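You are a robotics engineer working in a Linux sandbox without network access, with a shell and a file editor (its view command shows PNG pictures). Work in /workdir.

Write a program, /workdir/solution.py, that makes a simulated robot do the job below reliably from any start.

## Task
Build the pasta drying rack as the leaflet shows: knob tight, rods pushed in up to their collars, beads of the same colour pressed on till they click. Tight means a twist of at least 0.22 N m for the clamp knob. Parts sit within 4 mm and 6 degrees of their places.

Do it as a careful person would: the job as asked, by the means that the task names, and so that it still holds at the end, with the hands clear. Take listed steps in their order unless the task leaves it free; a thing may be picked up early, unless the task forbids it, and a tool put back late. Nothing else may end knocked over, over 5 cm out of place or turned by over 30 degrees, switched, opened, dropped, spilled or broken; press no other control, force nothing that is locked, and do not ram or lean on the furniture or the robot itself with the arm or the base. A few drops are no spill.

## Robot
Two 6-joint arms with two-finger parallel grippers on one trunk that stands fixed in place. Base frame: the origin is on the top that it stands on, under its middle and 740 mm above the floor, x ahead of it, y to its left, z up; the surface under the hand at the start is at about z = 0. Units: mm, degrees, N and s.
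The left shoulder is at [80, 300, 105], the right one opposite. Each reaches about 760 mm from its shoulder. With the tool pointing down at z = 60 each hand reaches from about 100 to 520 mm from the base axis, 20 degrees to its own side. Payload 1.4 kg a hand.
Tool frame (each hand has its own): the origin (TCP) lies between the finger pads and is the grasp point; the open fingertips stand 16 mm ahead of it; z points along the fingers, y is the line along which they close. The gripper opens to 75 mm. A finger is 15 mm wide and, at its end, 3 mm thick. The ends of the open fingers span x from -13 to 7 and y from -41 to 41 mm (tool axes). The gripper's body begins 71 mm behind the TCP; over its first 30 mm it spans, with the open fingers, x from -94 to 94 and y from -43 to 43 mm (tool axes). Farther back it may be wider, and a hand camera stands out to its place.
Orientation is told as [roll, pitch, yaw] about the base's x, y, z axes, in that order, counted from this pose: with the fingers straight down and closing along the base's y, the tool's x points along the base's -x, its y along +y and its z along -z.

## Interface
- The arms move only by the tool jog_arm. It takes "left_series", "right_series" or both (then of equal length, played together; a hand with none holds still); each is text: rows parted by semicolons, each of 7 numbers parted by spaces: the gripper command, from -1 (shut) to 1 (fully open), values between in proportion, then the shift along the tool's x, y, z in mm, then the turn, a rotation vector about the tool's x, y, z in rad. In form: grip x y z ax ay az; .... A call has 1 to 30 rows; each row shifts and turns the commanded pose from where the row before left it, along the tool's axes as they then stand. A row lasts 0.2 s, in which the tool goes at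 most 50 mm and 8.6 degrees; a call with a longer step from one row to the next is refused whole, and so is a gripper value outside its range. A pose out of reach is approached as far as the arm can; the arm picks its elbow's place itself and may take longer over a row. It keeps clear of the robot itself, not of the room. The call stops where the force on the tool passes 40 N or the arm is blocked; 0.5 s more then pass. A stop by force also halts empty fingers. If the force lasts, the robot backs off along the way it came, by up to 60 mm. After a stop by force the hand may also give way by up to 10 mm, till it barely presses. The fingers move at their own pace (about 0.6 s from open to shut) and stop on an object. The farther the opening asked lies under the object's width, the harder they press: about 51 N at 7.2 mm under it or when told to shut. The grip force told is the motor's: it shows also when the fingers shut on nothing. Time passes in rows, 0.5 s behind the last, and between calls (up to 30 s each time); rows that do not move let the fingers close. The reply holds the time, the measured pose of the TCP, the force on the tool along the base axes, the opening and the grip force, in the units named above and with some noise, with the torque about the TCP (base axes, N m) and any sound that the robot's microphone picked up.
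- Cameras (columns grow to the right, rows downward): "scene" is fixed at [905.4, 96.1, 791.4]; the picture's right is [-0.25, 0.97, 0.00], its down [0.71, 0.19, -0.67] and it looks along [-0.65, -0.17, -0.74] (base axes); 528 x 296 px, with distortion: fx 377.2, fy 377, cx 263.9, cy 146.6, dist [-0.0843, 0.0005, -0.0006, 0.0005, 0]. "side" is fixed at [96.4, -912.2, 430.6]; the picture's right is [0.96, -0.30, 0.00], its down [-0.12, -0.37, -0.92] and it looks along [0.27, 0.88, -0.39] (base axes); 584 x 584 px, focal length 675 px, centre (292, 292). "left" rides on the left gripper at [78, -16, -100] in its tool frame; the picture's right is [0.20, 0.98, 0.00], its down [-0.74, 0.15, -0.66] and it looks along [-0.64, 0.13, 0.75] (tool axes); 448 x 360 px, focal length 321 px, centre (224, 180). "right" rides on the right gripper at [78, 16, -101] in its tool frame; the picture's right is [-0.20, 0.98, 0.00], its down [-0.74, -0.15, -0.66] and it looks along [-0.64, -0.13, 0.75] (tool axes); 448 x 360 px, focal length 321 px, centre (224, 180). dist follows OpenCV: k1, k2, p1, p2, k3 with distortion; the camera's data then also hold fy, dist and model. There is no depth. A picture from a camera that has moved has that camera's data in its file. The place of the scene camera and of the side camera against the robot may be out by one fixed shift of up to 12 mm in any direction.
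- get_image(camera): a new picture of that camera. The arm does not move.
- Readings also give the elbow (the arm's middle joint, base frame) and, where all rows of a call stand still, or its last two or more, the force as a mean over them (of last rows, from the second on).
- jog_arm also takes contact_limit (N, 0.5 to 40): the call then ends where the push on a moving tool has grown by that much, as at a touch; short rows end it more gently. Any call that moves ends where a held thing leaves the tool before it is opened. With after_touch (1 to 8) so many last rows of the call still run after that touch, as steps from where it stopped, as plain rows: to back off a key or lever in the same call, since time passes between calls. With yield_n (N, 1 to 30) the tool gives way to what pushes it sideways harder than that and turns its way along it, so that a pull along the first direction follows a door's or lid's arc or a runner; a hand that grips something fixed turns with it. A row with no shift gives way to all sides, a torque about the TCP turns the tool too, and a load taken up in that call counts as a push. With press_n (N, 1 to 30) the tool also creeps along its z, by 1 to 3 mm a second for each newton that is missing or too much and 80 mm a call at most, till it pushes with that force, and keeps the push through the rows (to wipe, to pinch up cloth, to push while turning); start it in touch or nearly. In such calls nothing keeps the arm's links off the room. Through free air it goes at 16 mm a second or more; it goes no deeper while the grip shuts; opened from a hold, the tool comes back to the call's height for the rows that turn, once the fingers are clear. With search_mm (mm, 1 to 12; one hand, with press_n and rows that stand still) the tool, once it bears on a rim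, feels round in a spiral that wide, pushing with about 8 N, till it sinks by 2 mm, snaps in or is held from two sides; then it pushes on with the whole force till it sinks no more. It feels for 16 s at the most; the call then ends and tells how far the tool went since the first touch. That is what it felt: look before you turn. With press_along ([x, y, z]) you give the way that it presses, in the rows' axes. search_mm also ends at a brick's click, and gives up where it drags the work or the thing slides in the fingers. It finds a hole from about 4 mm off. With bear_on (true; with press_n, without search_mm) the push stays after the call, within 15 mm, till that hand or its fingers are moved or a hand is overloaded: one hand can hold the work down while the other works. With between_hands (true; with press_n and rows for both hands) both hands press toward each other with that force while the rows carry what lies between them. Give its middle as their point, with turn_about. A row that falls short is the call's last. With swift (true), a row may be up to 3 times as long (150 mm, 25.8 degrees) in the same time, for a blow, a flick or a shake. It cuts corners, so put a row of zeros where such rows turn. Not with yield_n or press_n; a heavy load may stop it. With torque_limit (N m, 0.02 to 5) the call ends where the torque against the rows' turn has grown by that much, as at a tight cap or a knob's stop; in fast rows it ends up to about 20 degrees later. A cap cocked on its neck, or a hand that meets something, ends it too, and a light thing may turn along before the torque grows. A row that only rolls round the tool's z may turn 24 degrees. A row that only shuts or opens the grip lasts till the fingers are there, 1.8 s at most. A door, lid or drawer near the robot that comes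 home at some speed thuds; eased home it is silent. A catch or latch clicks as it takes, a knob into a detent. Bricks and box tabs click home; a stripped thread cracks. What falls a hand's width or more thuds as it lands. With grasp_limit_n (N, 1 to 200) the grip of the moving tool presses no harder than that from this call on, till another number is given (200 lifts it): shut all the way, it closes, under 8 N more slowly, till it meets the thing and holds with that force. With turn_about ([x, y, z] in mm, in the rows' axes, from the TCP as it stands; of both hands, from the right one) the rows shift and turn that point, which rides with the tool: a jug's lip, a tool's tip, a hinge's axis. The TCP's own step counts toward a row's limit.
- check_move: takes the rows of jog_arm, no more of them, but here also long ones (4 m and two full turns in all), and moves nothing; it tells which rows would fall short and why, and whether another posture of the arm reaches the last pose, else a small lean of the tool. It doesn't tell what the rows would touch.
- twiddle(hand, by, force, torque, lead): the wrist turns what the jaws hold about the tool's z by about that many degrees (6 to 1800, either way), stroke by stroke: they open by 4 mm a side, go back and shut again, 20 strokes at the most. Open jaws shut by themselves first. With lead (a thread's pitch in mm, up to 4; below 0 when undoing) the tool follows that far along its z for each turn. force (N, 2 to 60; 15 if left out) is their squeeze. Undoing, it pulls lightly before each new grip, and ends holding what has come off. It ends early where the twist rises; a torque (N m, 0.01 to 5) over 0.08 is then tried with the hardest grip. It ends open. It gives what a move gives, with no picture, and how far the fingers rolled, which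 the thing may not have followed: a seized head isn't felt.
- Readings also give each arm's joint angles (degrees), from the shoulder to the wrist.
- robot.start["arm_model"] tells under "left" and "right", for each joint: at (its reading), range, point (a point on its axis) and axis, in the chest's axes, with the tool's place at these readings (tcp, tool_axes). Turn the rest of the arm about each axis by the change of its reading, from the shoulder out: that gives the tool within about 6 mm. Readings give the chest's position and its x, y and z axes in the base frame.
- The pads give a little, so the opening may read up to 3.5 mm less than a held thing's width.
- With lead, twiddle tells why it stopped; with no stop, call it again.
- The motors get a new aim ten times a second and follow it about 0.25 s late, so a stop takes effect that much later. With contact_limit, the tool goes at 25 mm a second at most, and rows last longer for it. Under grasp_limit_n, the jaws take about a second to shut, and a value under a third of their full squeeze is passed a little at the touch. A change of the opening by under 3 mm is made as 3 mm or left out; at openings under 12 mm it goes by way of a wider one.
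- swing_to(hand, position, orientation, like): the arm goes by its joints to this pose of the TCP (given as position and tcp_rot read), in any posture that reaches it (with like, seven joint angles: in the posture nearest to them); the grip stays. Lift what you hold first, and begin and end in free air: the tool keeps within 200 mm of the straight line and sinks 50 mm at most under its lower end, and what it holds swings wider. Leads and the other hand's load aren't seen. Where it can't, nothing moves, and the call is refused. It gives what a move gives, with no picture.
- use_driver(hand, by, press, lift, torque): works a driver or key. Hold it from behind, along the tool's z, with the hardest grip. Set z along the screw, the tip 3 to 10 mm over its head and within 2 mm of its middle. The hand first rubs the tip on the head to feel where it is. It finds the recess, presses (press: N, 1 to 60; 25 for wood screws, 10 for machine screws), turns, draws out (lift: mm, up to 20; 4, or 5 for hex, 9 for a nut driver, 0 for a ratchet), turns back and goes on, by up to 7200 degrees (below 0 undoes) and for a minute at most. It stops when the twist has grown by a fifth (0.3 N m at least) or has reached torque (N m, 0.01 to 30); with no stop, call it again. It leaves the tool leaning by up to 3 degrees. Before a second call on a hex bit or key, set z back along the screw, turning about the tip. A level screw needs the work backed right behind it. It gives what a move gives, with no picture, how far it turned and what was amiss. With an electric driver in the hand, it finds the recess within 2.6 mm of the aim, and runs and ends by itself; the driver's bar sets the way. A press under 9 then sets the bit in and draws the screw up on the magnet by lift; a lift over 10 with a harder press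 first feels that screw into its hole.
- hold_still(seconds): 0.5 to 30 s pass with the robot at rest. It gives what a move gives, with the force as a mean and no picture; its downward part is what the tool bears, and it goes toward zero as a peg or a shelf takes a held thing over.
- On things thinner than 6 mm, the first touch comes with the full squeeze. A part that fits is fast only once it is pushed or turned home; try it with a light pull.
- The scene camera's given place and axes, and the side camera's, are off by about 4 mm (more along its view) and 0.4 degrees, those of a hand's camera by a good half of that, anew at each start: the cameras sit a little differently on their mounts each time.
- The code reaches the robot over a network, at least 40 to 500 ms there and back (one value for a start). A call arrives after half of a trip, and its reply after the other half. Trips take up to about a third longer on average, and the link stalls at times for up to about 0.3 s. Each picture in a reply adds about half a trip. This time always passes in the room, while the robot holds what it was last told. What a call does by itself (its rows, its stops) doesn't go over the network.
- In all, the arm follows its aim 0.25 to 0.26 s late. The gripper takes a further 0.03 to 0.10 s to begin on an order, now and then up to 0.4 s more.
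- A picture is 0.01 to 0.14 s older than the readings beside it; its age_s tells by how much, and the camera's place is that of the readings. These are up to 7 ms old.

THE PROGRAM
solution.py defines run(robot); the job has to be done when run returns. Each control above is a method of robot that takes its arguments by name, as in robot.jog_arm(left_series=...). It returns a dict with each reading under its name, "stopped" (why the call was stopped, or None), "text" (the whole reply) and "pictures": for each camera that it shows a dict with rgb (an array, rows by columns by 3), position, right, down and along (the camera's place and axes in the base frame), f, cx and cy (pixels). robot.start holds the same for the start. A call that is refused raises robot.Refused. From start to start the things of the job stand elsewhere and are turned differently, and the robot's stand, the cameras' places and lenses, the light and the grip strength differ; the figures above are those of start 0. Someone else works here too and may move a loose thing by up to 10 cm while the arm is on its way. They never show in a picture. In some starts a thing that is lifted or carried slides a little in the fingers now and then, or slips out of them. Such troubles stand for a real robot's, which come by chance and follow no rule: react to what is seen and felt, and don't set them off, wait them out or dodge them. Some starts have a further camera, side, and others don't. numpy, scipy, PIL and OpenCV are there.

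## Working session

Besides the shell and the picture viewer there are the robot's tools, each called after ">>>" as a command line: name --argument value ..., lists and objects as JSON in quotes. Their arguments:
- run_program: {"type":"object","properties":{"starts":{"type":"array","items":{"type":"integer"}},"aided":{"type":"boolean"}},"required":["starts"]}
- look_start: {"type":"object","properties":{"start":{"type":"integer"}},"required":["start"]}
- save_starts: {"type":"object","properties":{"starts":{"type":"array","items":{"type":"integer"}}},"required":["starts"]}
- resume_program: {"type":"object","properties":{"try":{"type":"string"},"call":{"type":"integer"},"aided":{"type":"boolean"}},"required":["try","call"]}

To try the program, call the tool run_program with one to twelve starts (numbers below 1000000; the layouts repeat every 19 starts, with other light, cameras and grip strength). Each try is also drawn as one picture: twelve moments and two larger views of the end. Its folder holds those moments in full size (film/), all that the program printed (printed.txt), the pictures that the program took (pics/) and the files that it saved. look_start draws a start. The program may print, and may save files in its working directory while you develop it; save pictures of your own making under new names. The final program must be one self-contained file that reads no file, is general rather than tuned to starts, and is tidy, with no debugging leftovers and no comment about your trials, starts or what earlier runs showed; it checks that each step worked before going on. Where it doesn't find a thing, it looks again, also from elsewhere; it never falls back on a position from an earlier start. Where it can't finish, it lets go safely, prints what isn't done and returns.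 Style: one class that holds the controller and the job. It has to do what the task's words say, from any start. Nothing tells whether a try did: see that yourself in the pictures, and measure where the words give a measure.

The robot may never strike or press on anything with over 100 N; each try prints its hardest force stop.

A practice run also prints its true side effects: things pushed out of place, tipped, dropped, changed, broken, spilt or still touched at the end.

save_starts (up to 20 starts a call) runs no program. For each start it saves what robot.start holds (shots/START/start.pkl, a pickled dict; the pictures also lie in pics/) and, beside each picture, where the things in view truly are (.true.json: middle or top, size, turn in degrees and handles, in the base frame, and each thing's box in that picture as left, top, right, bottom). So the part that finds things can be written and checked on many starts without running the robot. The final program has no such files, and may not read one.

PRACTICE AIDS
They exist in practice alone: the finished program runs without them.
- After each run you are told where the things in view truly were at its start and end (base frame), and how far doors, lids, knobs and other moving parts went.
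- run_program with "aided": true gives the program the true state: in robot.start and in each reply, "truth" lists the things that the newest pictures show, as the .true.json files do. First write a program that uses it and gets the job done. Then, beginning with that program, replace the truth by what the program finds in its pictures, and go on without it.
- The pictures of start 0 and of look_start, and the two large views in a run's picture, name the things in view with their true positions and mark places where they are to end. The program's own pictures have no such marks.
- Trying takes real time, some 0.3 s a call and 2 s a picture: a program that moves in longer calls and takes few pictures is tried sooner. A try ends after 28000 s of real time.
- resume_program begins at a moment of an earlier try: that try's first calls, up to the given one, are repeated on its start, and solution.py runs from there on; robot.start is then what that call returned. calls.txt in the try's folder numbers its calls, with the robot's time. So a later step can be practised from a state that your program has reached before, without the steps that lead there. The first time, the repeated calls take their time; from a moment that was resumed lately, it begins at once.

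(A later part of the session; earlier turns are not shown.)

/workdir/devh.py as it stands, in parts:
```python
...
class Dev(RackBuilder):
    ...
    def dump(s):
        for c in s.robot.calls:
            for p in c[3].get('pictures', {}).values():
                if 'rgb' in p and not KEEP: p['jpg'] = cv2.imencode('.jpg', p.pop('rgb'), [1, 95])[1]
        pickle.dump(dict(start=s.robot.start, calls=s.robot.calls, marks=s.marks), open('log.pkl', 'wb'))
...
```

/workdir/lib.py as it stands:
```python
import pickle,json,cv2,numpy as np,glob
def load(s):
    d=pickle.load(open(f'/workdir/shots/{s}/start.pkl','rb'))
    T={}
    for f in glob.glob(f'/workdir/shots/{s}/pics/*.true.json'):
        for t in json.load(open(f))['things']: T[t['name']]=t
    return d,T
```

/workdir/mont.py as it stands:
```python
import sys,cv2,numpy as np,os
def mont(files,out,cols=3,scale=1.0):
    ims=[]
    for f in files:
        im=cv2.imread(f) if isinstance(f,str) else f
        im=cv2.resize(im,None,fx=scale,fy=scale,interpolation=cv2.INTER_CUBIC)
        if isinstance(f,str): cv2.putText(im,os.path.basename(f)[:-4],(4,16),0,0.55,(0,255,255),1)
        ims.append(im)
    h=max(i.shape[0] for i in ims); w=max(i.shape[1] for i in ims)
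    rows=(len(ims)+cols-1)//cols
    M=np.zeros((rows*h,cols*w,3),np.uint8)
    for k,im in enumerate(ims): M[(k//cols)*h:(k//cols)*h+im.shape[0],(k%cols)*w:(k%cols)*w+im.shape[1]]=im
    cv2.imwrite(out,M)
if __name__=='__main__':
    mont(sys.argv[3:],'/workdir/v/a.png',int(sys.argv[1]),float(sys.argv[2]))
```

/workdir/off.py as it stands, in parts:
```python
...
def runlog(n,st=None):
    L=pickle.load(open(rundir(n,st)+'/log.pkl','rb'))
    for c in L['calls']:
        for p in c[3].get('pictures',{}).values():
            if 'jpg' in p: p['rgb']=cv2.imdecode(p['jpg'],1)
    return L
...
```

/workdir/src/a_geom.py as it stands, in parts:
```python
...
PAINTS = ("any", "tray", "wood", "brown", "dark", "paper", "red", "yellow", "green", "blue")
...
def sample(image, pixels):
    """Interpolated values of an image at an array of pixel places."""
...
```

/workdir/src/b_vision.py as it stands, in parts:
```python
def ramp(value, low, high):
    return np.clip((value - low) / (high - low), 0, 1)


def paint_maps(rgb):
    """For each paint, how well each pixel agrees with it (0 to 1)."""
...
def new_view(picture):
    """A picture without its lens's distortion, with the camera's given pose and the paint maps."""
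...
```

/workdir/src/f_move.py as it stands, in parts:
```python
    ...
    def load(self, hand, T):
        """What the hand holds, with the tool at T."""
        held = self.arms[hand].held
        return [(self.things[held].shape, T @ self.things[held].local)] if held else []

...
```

View /workdir/v/a.png

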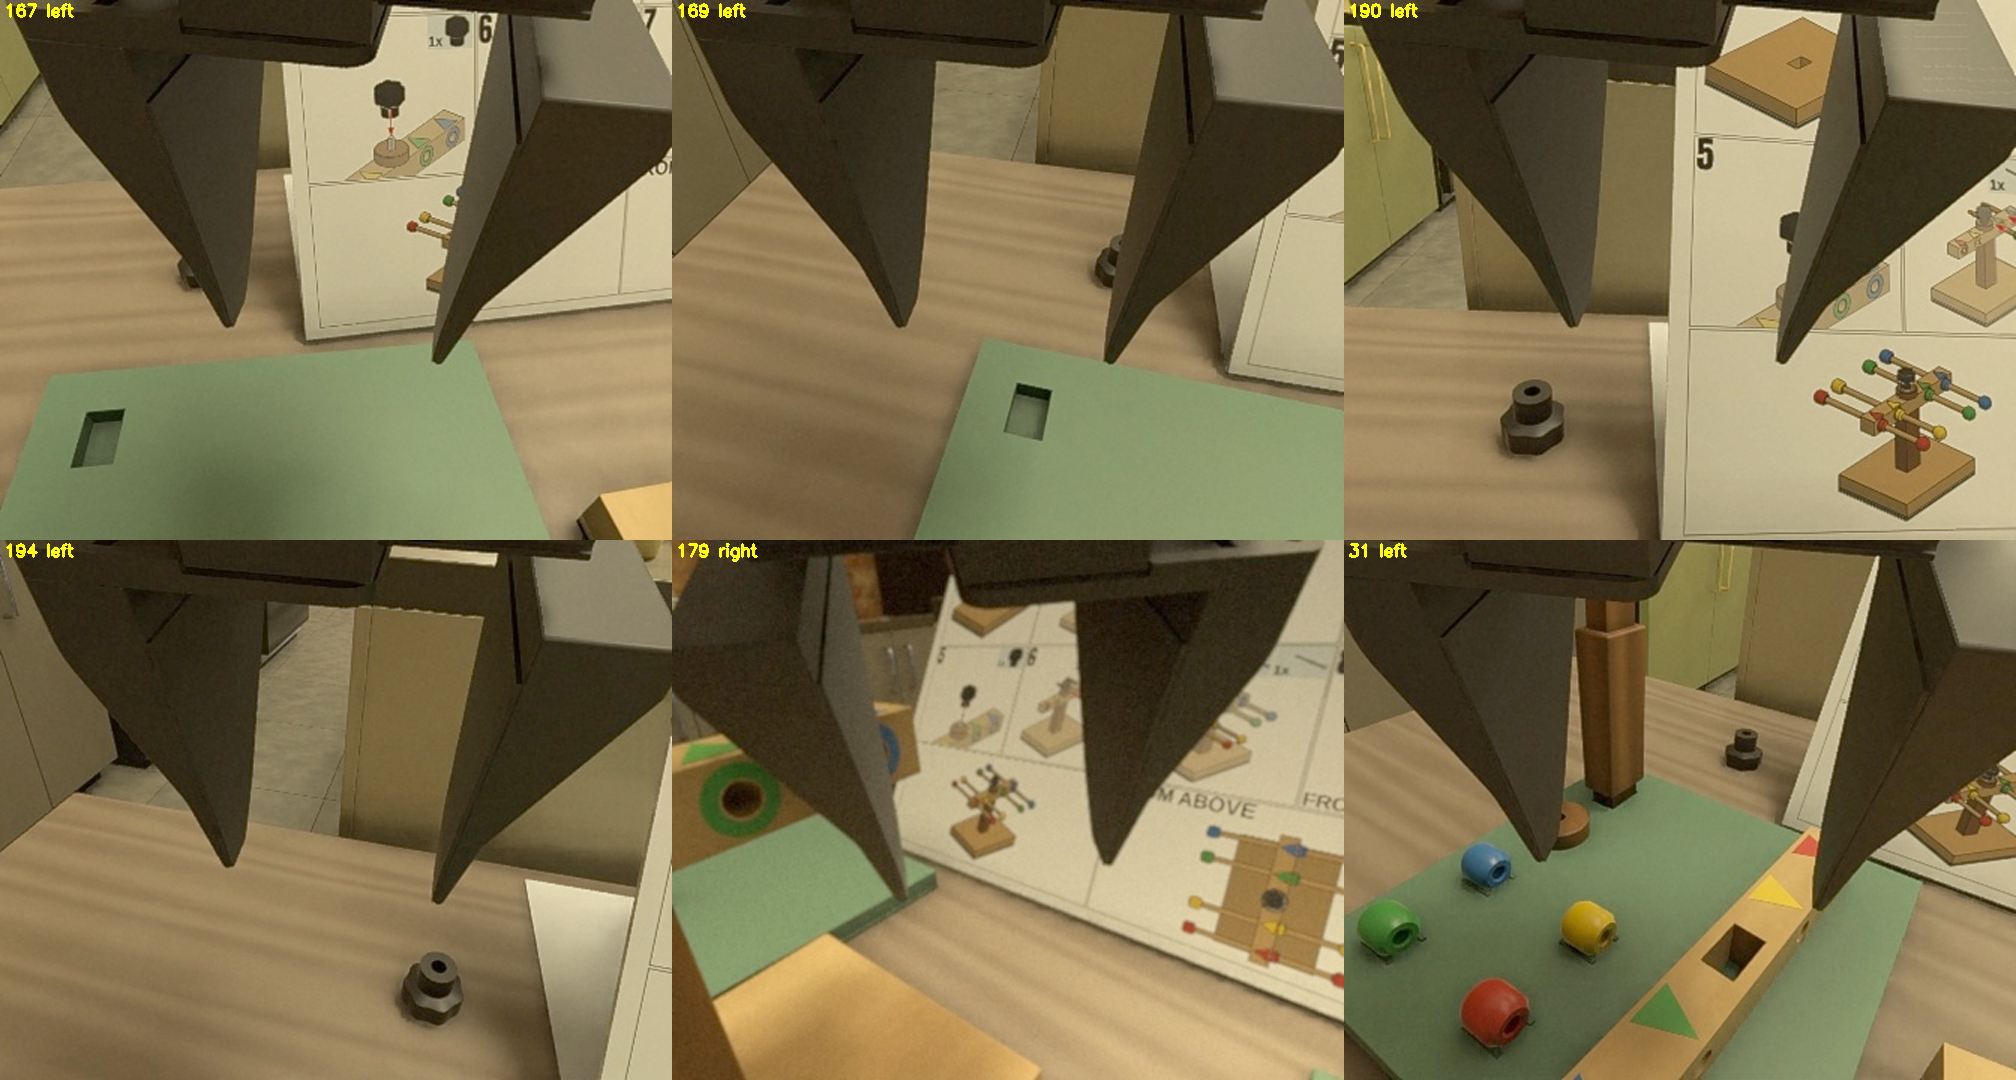

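```bash
cd /workdir && cat > pm.py <<'E'
# pm.py paint run:start:n ...
from off import *
C={};ims=[]
for a in sys.argv[2:]:
    r,s,n=a.split(':')
    if (r,s) not in C: C={(r,s):runlog(r,s)}
    c=[c for c in C[r,s]['calls'] if c[0]==int(n)][0]; v=new_view(c[3]['pictures'][c[2]['camera']])
    ims+=[np.vstack([v.rgb[::-1,::-1,::-1],np.repeat((255*v.paints[::-1,::-1,PAINTS.index(sys.argv[1]),None]).astype(np.uint8),3,2)])]
mont(ims,'v/a.png',4)
E
python3 pm.py dark 37:104:190 37:104:194 37:104:31 37:103:31; python3 - <<'E'
from off import *
L=runlog(37,104)
for n,(x,y) in ((190,(125,285)),(194,(288,305)),(31,(266,143))):
    c=[c for c in L['calls'] if c[0]==n][0]; rgb=c[3]['pictures']['left']['rgb'][::-1,::-1].astype(float)
    for dx,dy in ((0,0),(8,3),(-8,3),(0,-12),(40,0),(-40,0)):
        p=rgb[y+dy-1:y+dy+2,x+dx-1:x+dx+2].mean((0,1)); l=np.log(p+6); print(n,dx,dy,p.round(),(l[0]-l[1]).round(2),(l[1]-l[2]).round(2))
E
```

```text
190 0 0 [57. 49. 37.] 0.13 0.26
190 8 3 [86. 78. 59.] 0.09 0.26
190 -8 3 [55. 48. 33.] 0.12 0.32
190 0 -12 [17. 11.  4.] 0.28 0.52
190 40 0 [71. 54. 31.] 0.25 0.49
190 -40 0 [123.  97.  57.] 0.22 0.49
194 0 0 [50. 44. 30.] 0.11 0.33
194 8 3 [90. 82. 60.] 0.09 0.3
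194 -8 3 [61. 53. 38.] 0.12 0.29
194 0 -12 [50. 41. 26.] 0.16 0.4
194 40 0 [67. 53. 30.] 0.21 0.49
194 -40 0 [129. 103.  63.] 0.21 0.46
31 0 0 [51. 46. 35.] 0.1 0.23
31 8 3 [24. 18.  7.] 0.22 0.61
31 -8 3 [17. 11.  3.] 0.29 0.61
31 0 -12 [46. 37. 25.] 0.19 0.33
31 40 0 [98. 79. 44.] 0.21 0.52
31 -40 0 [136. 109.  65.] 0.21 0.48
```

View /workdir/v/a.png

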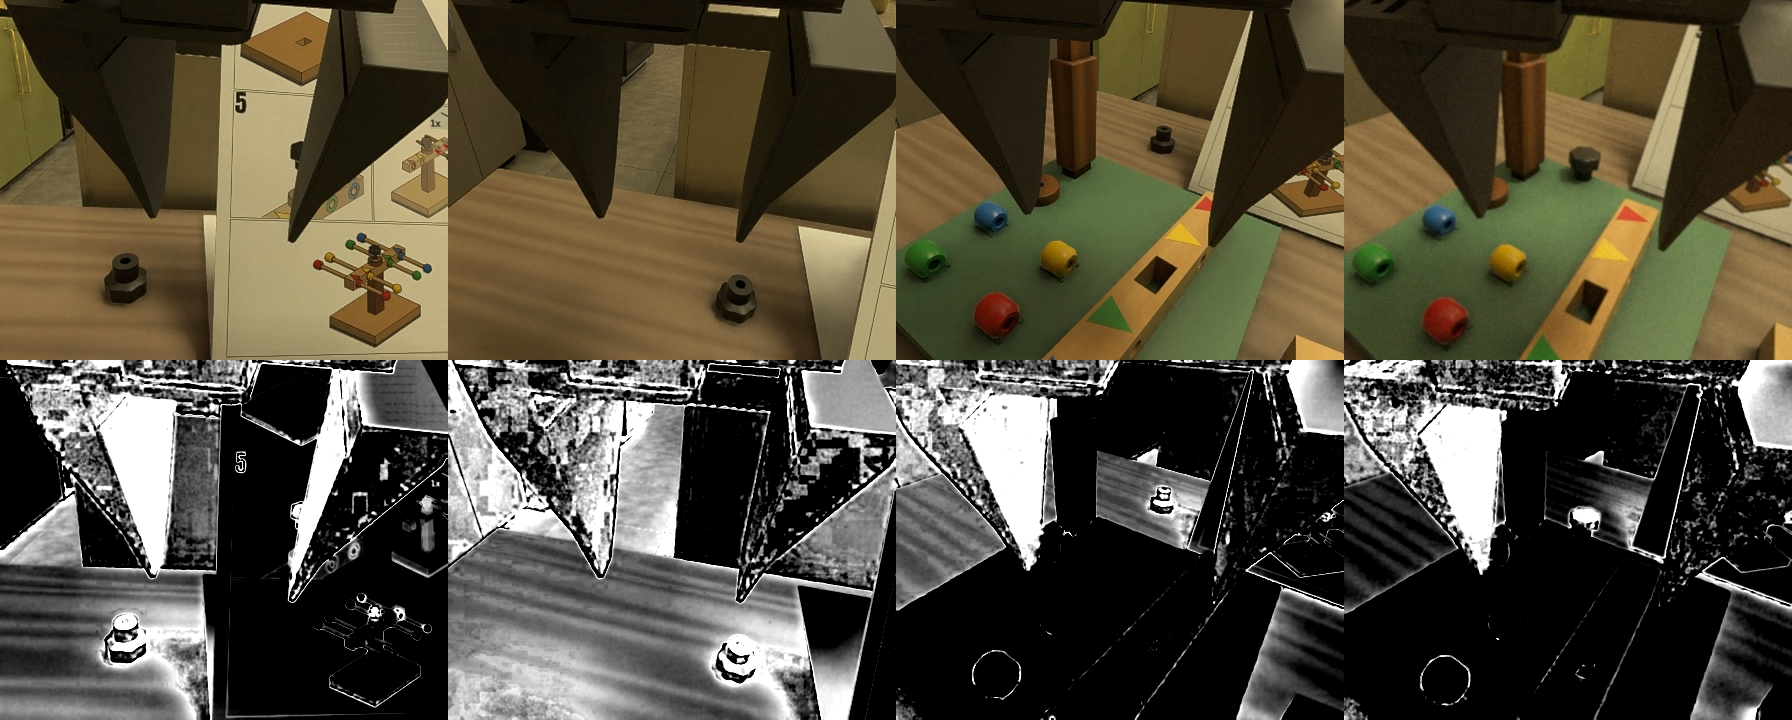

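```bash
cd /workdir && cat > t44.py <<'E'
# knob / table / tray pixel samples, from the marks of the logs
from off import *
out=[]
for d in sorted(glob.glob('runs/03[3567]_*')):
    if not os.path.exists(d+'/log.pkl'): continue
    L=pickle.load(open(d+'/log.pkl','rb')); cs={c[0]:c for c in L['calls']}; k=0
    for n,ms in L['marks'].items():
        for name,ok,px,sup in ms:
            if name=='knob' and ok and sup.mean()>.55 and n in cs and k<7:
                c=cs[n]; p=c[3]['pictures'][c[2]['camera']]; rgb=cv2.imdecode(p['jpg'],1) if 'jpg' in p else p['rgb']
                sm=cv2.GaussianBlur(rgb.astype(np.float32),(0,0),.8); m=np.zeros(rgb.shape[:2],np.uint8)
                cv2.fillConvexPoly(m,cv2.convexHull(px.astype(np.int32)),1)
                c0=px.mean(0); inner=sample(sm,c0+(px-c0)*(1-2.5/np.linalg.norm(px-c0,axis=1,keepdims=True).clip(3)))
                ringm=(cv2.dilate(m,np.ones((11,11)))>0)&~(cv2.dilate(m,np.ones((5,5)))>0)
                x,y=c0.astype(int); M=np.array([[1,0,50-x],[0,1,50-y]],float)
                out.append((d[5:],n,inner,sm[ringm],cv2.warpAffine(rgb,M,(100,100)))); k+=1; break
pickle.dump(out,open('knobpx.pkl','wb')); print(len(out))
E
python3 t44.py; cat > t45.py <<'E'
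from off import *
D=pickle.load(open('knobpx.pkl','rb'))
def new(rgb):
    s=cv2.GaussianBlur(rgb.astype(np.float32),(0,0),.8); b=s.max(2); R,G,B=s.transpose(2,0,1)
    return ramp(b,130,100)*ramp(R-B,42,28)*ramp(G-R,10,3)*ramp(R-G,22,14)
ims=[]
for t,n,a,b,im in D[::4][:68]:
    f=lambda m:np.repeat((255*m[...,None]).astype(np.uint8),3,2)
    ims.append(np.vstack([(255*(im[...,::-1]/255)**.7).astype(np.uint8),f(paint_maps(im)[...,PAINTS.index('dark')]),f(new(im))]))
mont(ims,'v/a.png',17)
E
python3 t45.py
```

```text
220
```

View /workdir/v/a.png

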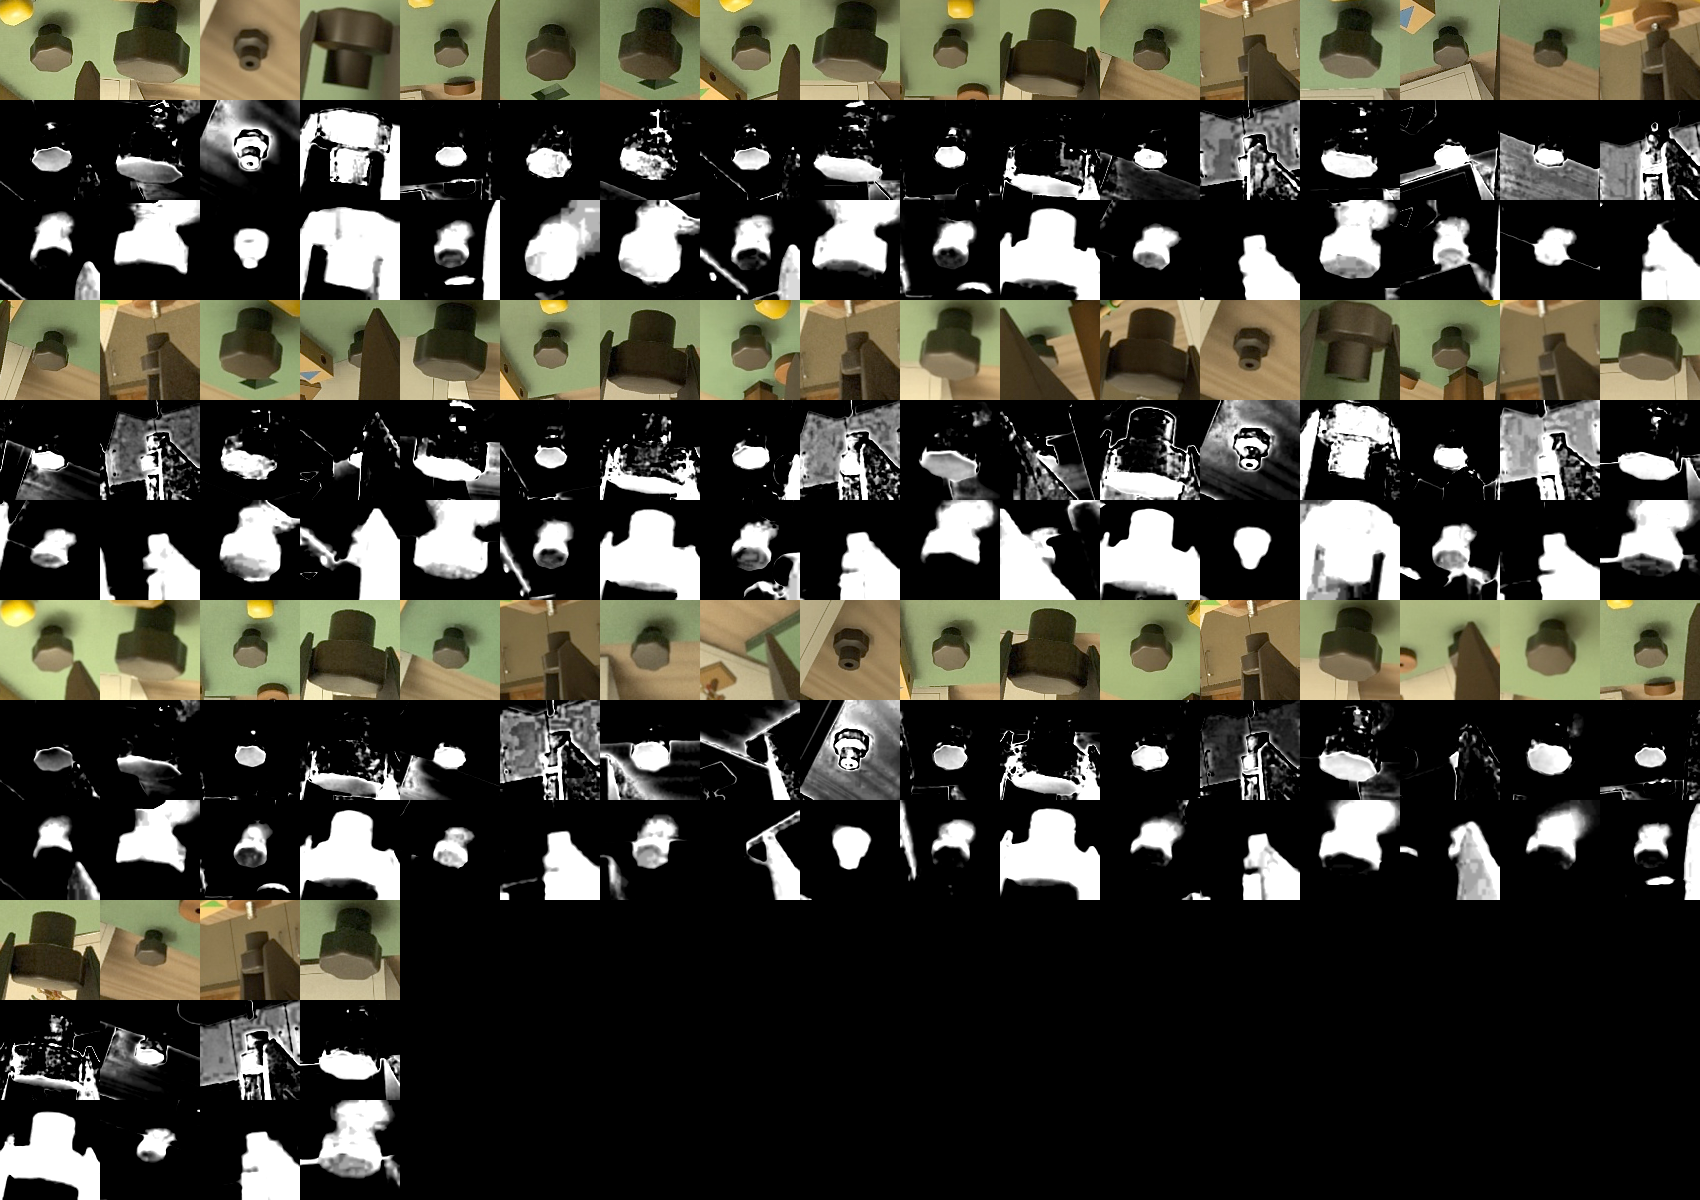

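```bash
cd /workdir && cat > t45.py <<'E'
from off import *
from scipy.optimize import minimize
D=pickle.load(open('knobpx.pkl','rb'))
def rule(s,p):
    level=np.log(s+6); warm,gold=level[...,0]-level[...,1],level[...,1]-level[...,2]; bright=s.max(-1)
    return np.maximum(ramp(bright,p[0]+10,p[0]-10)*ramp(warm,p[1]-.05,p[1]+.05)*ramp(warm,.5,.4), ramp(bright,p[2]+25,p[2]-25)*ramp(warm,p[3]-.04,p[3]+.04)*ramp(warm+gold+bright*p[5],p[4]+.06,p[4]-.06))
A=np.vstack([d[2][::2] for d in D]); B=np.vstack([d[3][::15] for d in D])
tab=[d for d in D if any(k in d[0] for k in ('t104','t85','t28','t47'))]
A2=np.vstack([d[2] for d in tab]); B2=np.vstack([d[3][::5] for d in tab])
sc=np.array([10,.05,20,.05,.05,.0005]); p0=np.array([45,-.1,140,0,.65,.001])
f=lambda x:-(rule(A,p0+x*sc).mean()-1.3*rule(B,p0+x*sc).mean()+.5*(rule(A2,p0+x*sc).mean()-1.3*rule(B2,p0+x*sc).mean()))
r=minimize(f,np.zeros(6),method='Nelder-Mead',options=dict(initial_simplex=np.vstack([np.zeros(6),np.eye(6)]),maxfev=600)); p=p0+r.x*sc
print([round(float(v),4) for v in p],rule(A,p).mean(),rule(B,p).mean(),rule(A2,p).mean(),rule(B2,p).mean())
old=lambda P:paint_maps(np.repeat(np.repeat(P[:,None,None],5,1),5,2).reshape(-1,5,3))[2::5,2,PAINTS.index('dark')].mean()
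print('old',old(A),old(B),old(A2),old(B2))
ims=[]
for t,n,a,b,im in D[::4][:51]:
    f=lambda m:np.repeat((255*m[...,None]).astype(np.uint8),3,2)
    ims.append(np.vstack([(255*(im[...,::-1]/255)**.7).astype(np.uint8),f(rule(cv2.GaussianBlur(im.astype(np.float32),(0,0),.8),p))]))
mont(ims,'v/a.png',17)
E
python3 t45.py
```

```text
[53.9122, -0.8039, 129.6409, -0.0093, 1.1023, 0.0051] 0.8985864772973985 0.2567488658919258 0.9227602477175728 0.2325318966622225
old 0.336249 0.16004677 0.31461397 0.3881982
```

View /workdir/v/a.png

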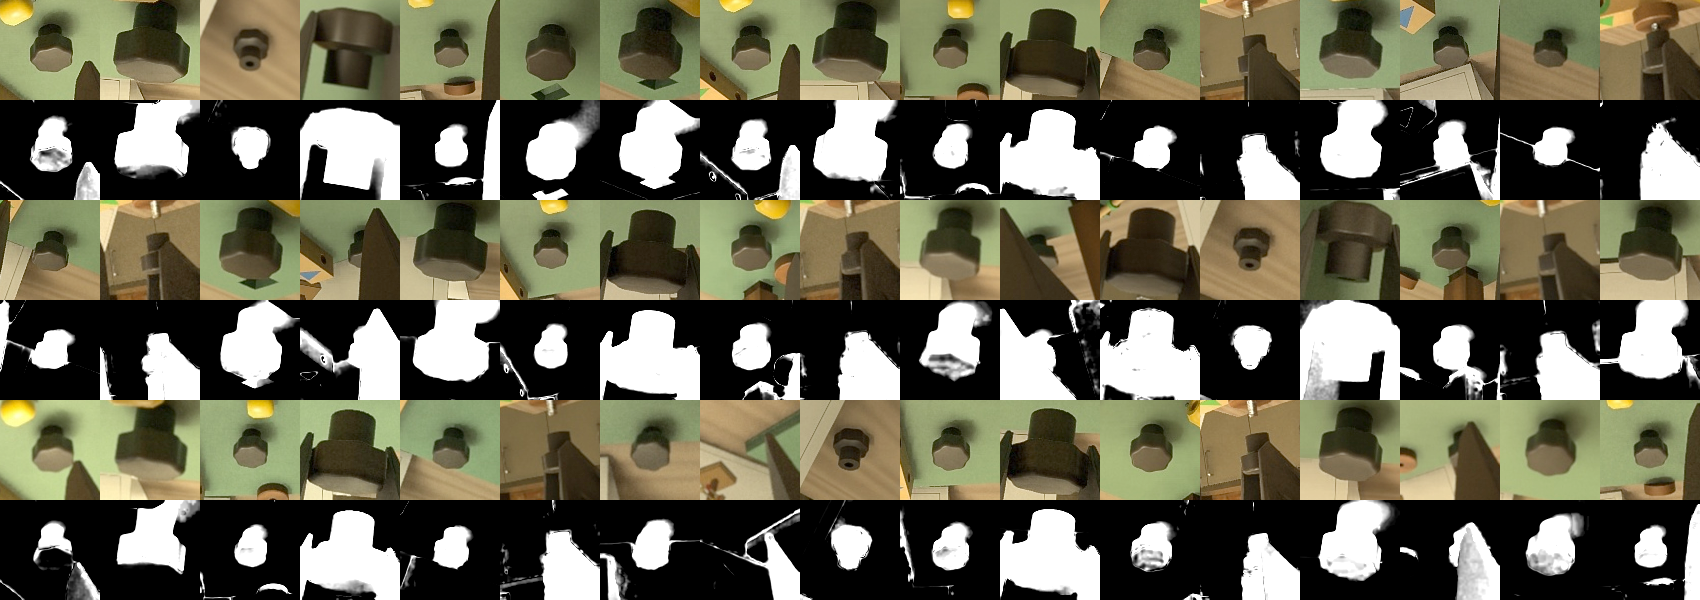

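```bash
cd /workdir && ls && wc -l src/*.py && grep -n "dark" src/*.py
```

```text
__pycache__
adv.py
b33.sh
b33b.sh
beads0.pkl
beads1.pkl
beadsh0.pkl
beadsh1.pkl
bench.py
cal5.pkl
cal5b.pkl
cr.py
dev.py
devh.py
dims.json
e1.py
ed.py
ex1.py
ex10.py
ex11.py
ex12.py
ex13.py
ex14.py
ex15.py
ex16.py
ex17.py
ex18.py
ex2.py
ex3.py
ex4.py
ex5.py
ex6.py
ex7.py
ex8.py
ex9.py
ex_head.py
fitdims.py
kin.py
knobpx.pkl
lg.sh
lib.py
m0.txt
m1.txt
mk.sh
mock.py
mont.py
mv.py
off.py
oprec.py
p37.py
pics
pm.py
rerec.py
runs
s_a.py
s_chk.py
s_rub.py
sb
sb0.txt
sb1.txt
sbench.py
sbf.py
sh.py
shapes_dev.py
shots
solution.py
src
src_bak31
src_bak33
src_bak35
src_bak36
src_bak37
st.sh
start0
sv.py
t1.py
t10.py
t11.py
t12.py
t13.py
t14.py
t15.py
t16.py
t17.py
t18.py
t19.py
t2.py
t20.py
t21.py
t22.py
t23.py
t24.py
t25.py
t26.py
t27.py
t28.py
t29.py
t3.py
t30.py
t31.py
t32.py
t33.py
t34.py
t35.py
t4.py
t40.py
t40a.txt
t40b.txt
t41.py
t42.py
t42a.txt
t42b.txt
t43.py
t44.py
t45.py
t46.py
t47.py
t48.py
t49.py
t5.py
t50.py
t51.py
t5b.py
t6.py
t7.py
t8.py
t9.py
v
var.py
   328 src/a_geom.py
   198 src/b_vision.py
   238 src/c_parts.py
   118 src/d_arm.py
   318 src/e_see.py
   270 src/f_move.py
   129 src/g_find.py
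   188 src/h_hands.py
   229 src/i_fit.py
   231 src/j_job.py
     4 src/z_run.py
  2251 total
src/a_geom.py:16:PAINTS = ("any", "tray", "wood", "brown", "dark", "paper", "red", "yellow", "green", "blue")
src/b_vision.py:20:        "dark": ramp(bright, 150, 90) * ramp(warm, -0.04, 0.04) * ramp(warm, 0.34, 0.24) * ramp(gold, 0.62, 0.48),
src/b_vision.py:137:    """Up to 1 where a view shows a shape's dark bore to be at the end at which T has it, down to -1 where at the other."""
src/b_vision.py:145:    dark = np.log(np.percentile(bright[:, 1], 20, axis=1) / bright[:, 0].mean(1)).max()
src/b_vision.py:146:    return -np.sign(facing) * ramp(abs(facing), 0.2, 0.5) * np.clip((dark - 0.2 * abs(facing)) / 0.15, -1, 1)
src/c_parts.py:77:    shape = new_shape("dark", leeway=0.9)
src/c_parts.py:78:    add_lathe(shape, "dark", Z, [(0, 9.7), (16, 9.7)], [0])
src/c_parts.py:79:    add_lathe(shape, "dark", Z, [(16, 14.9), (17.5, 16.2), (KNOB_TOP - 2, 16.2), (KNOB_TOP, 14.2)], soft=range(4))
```

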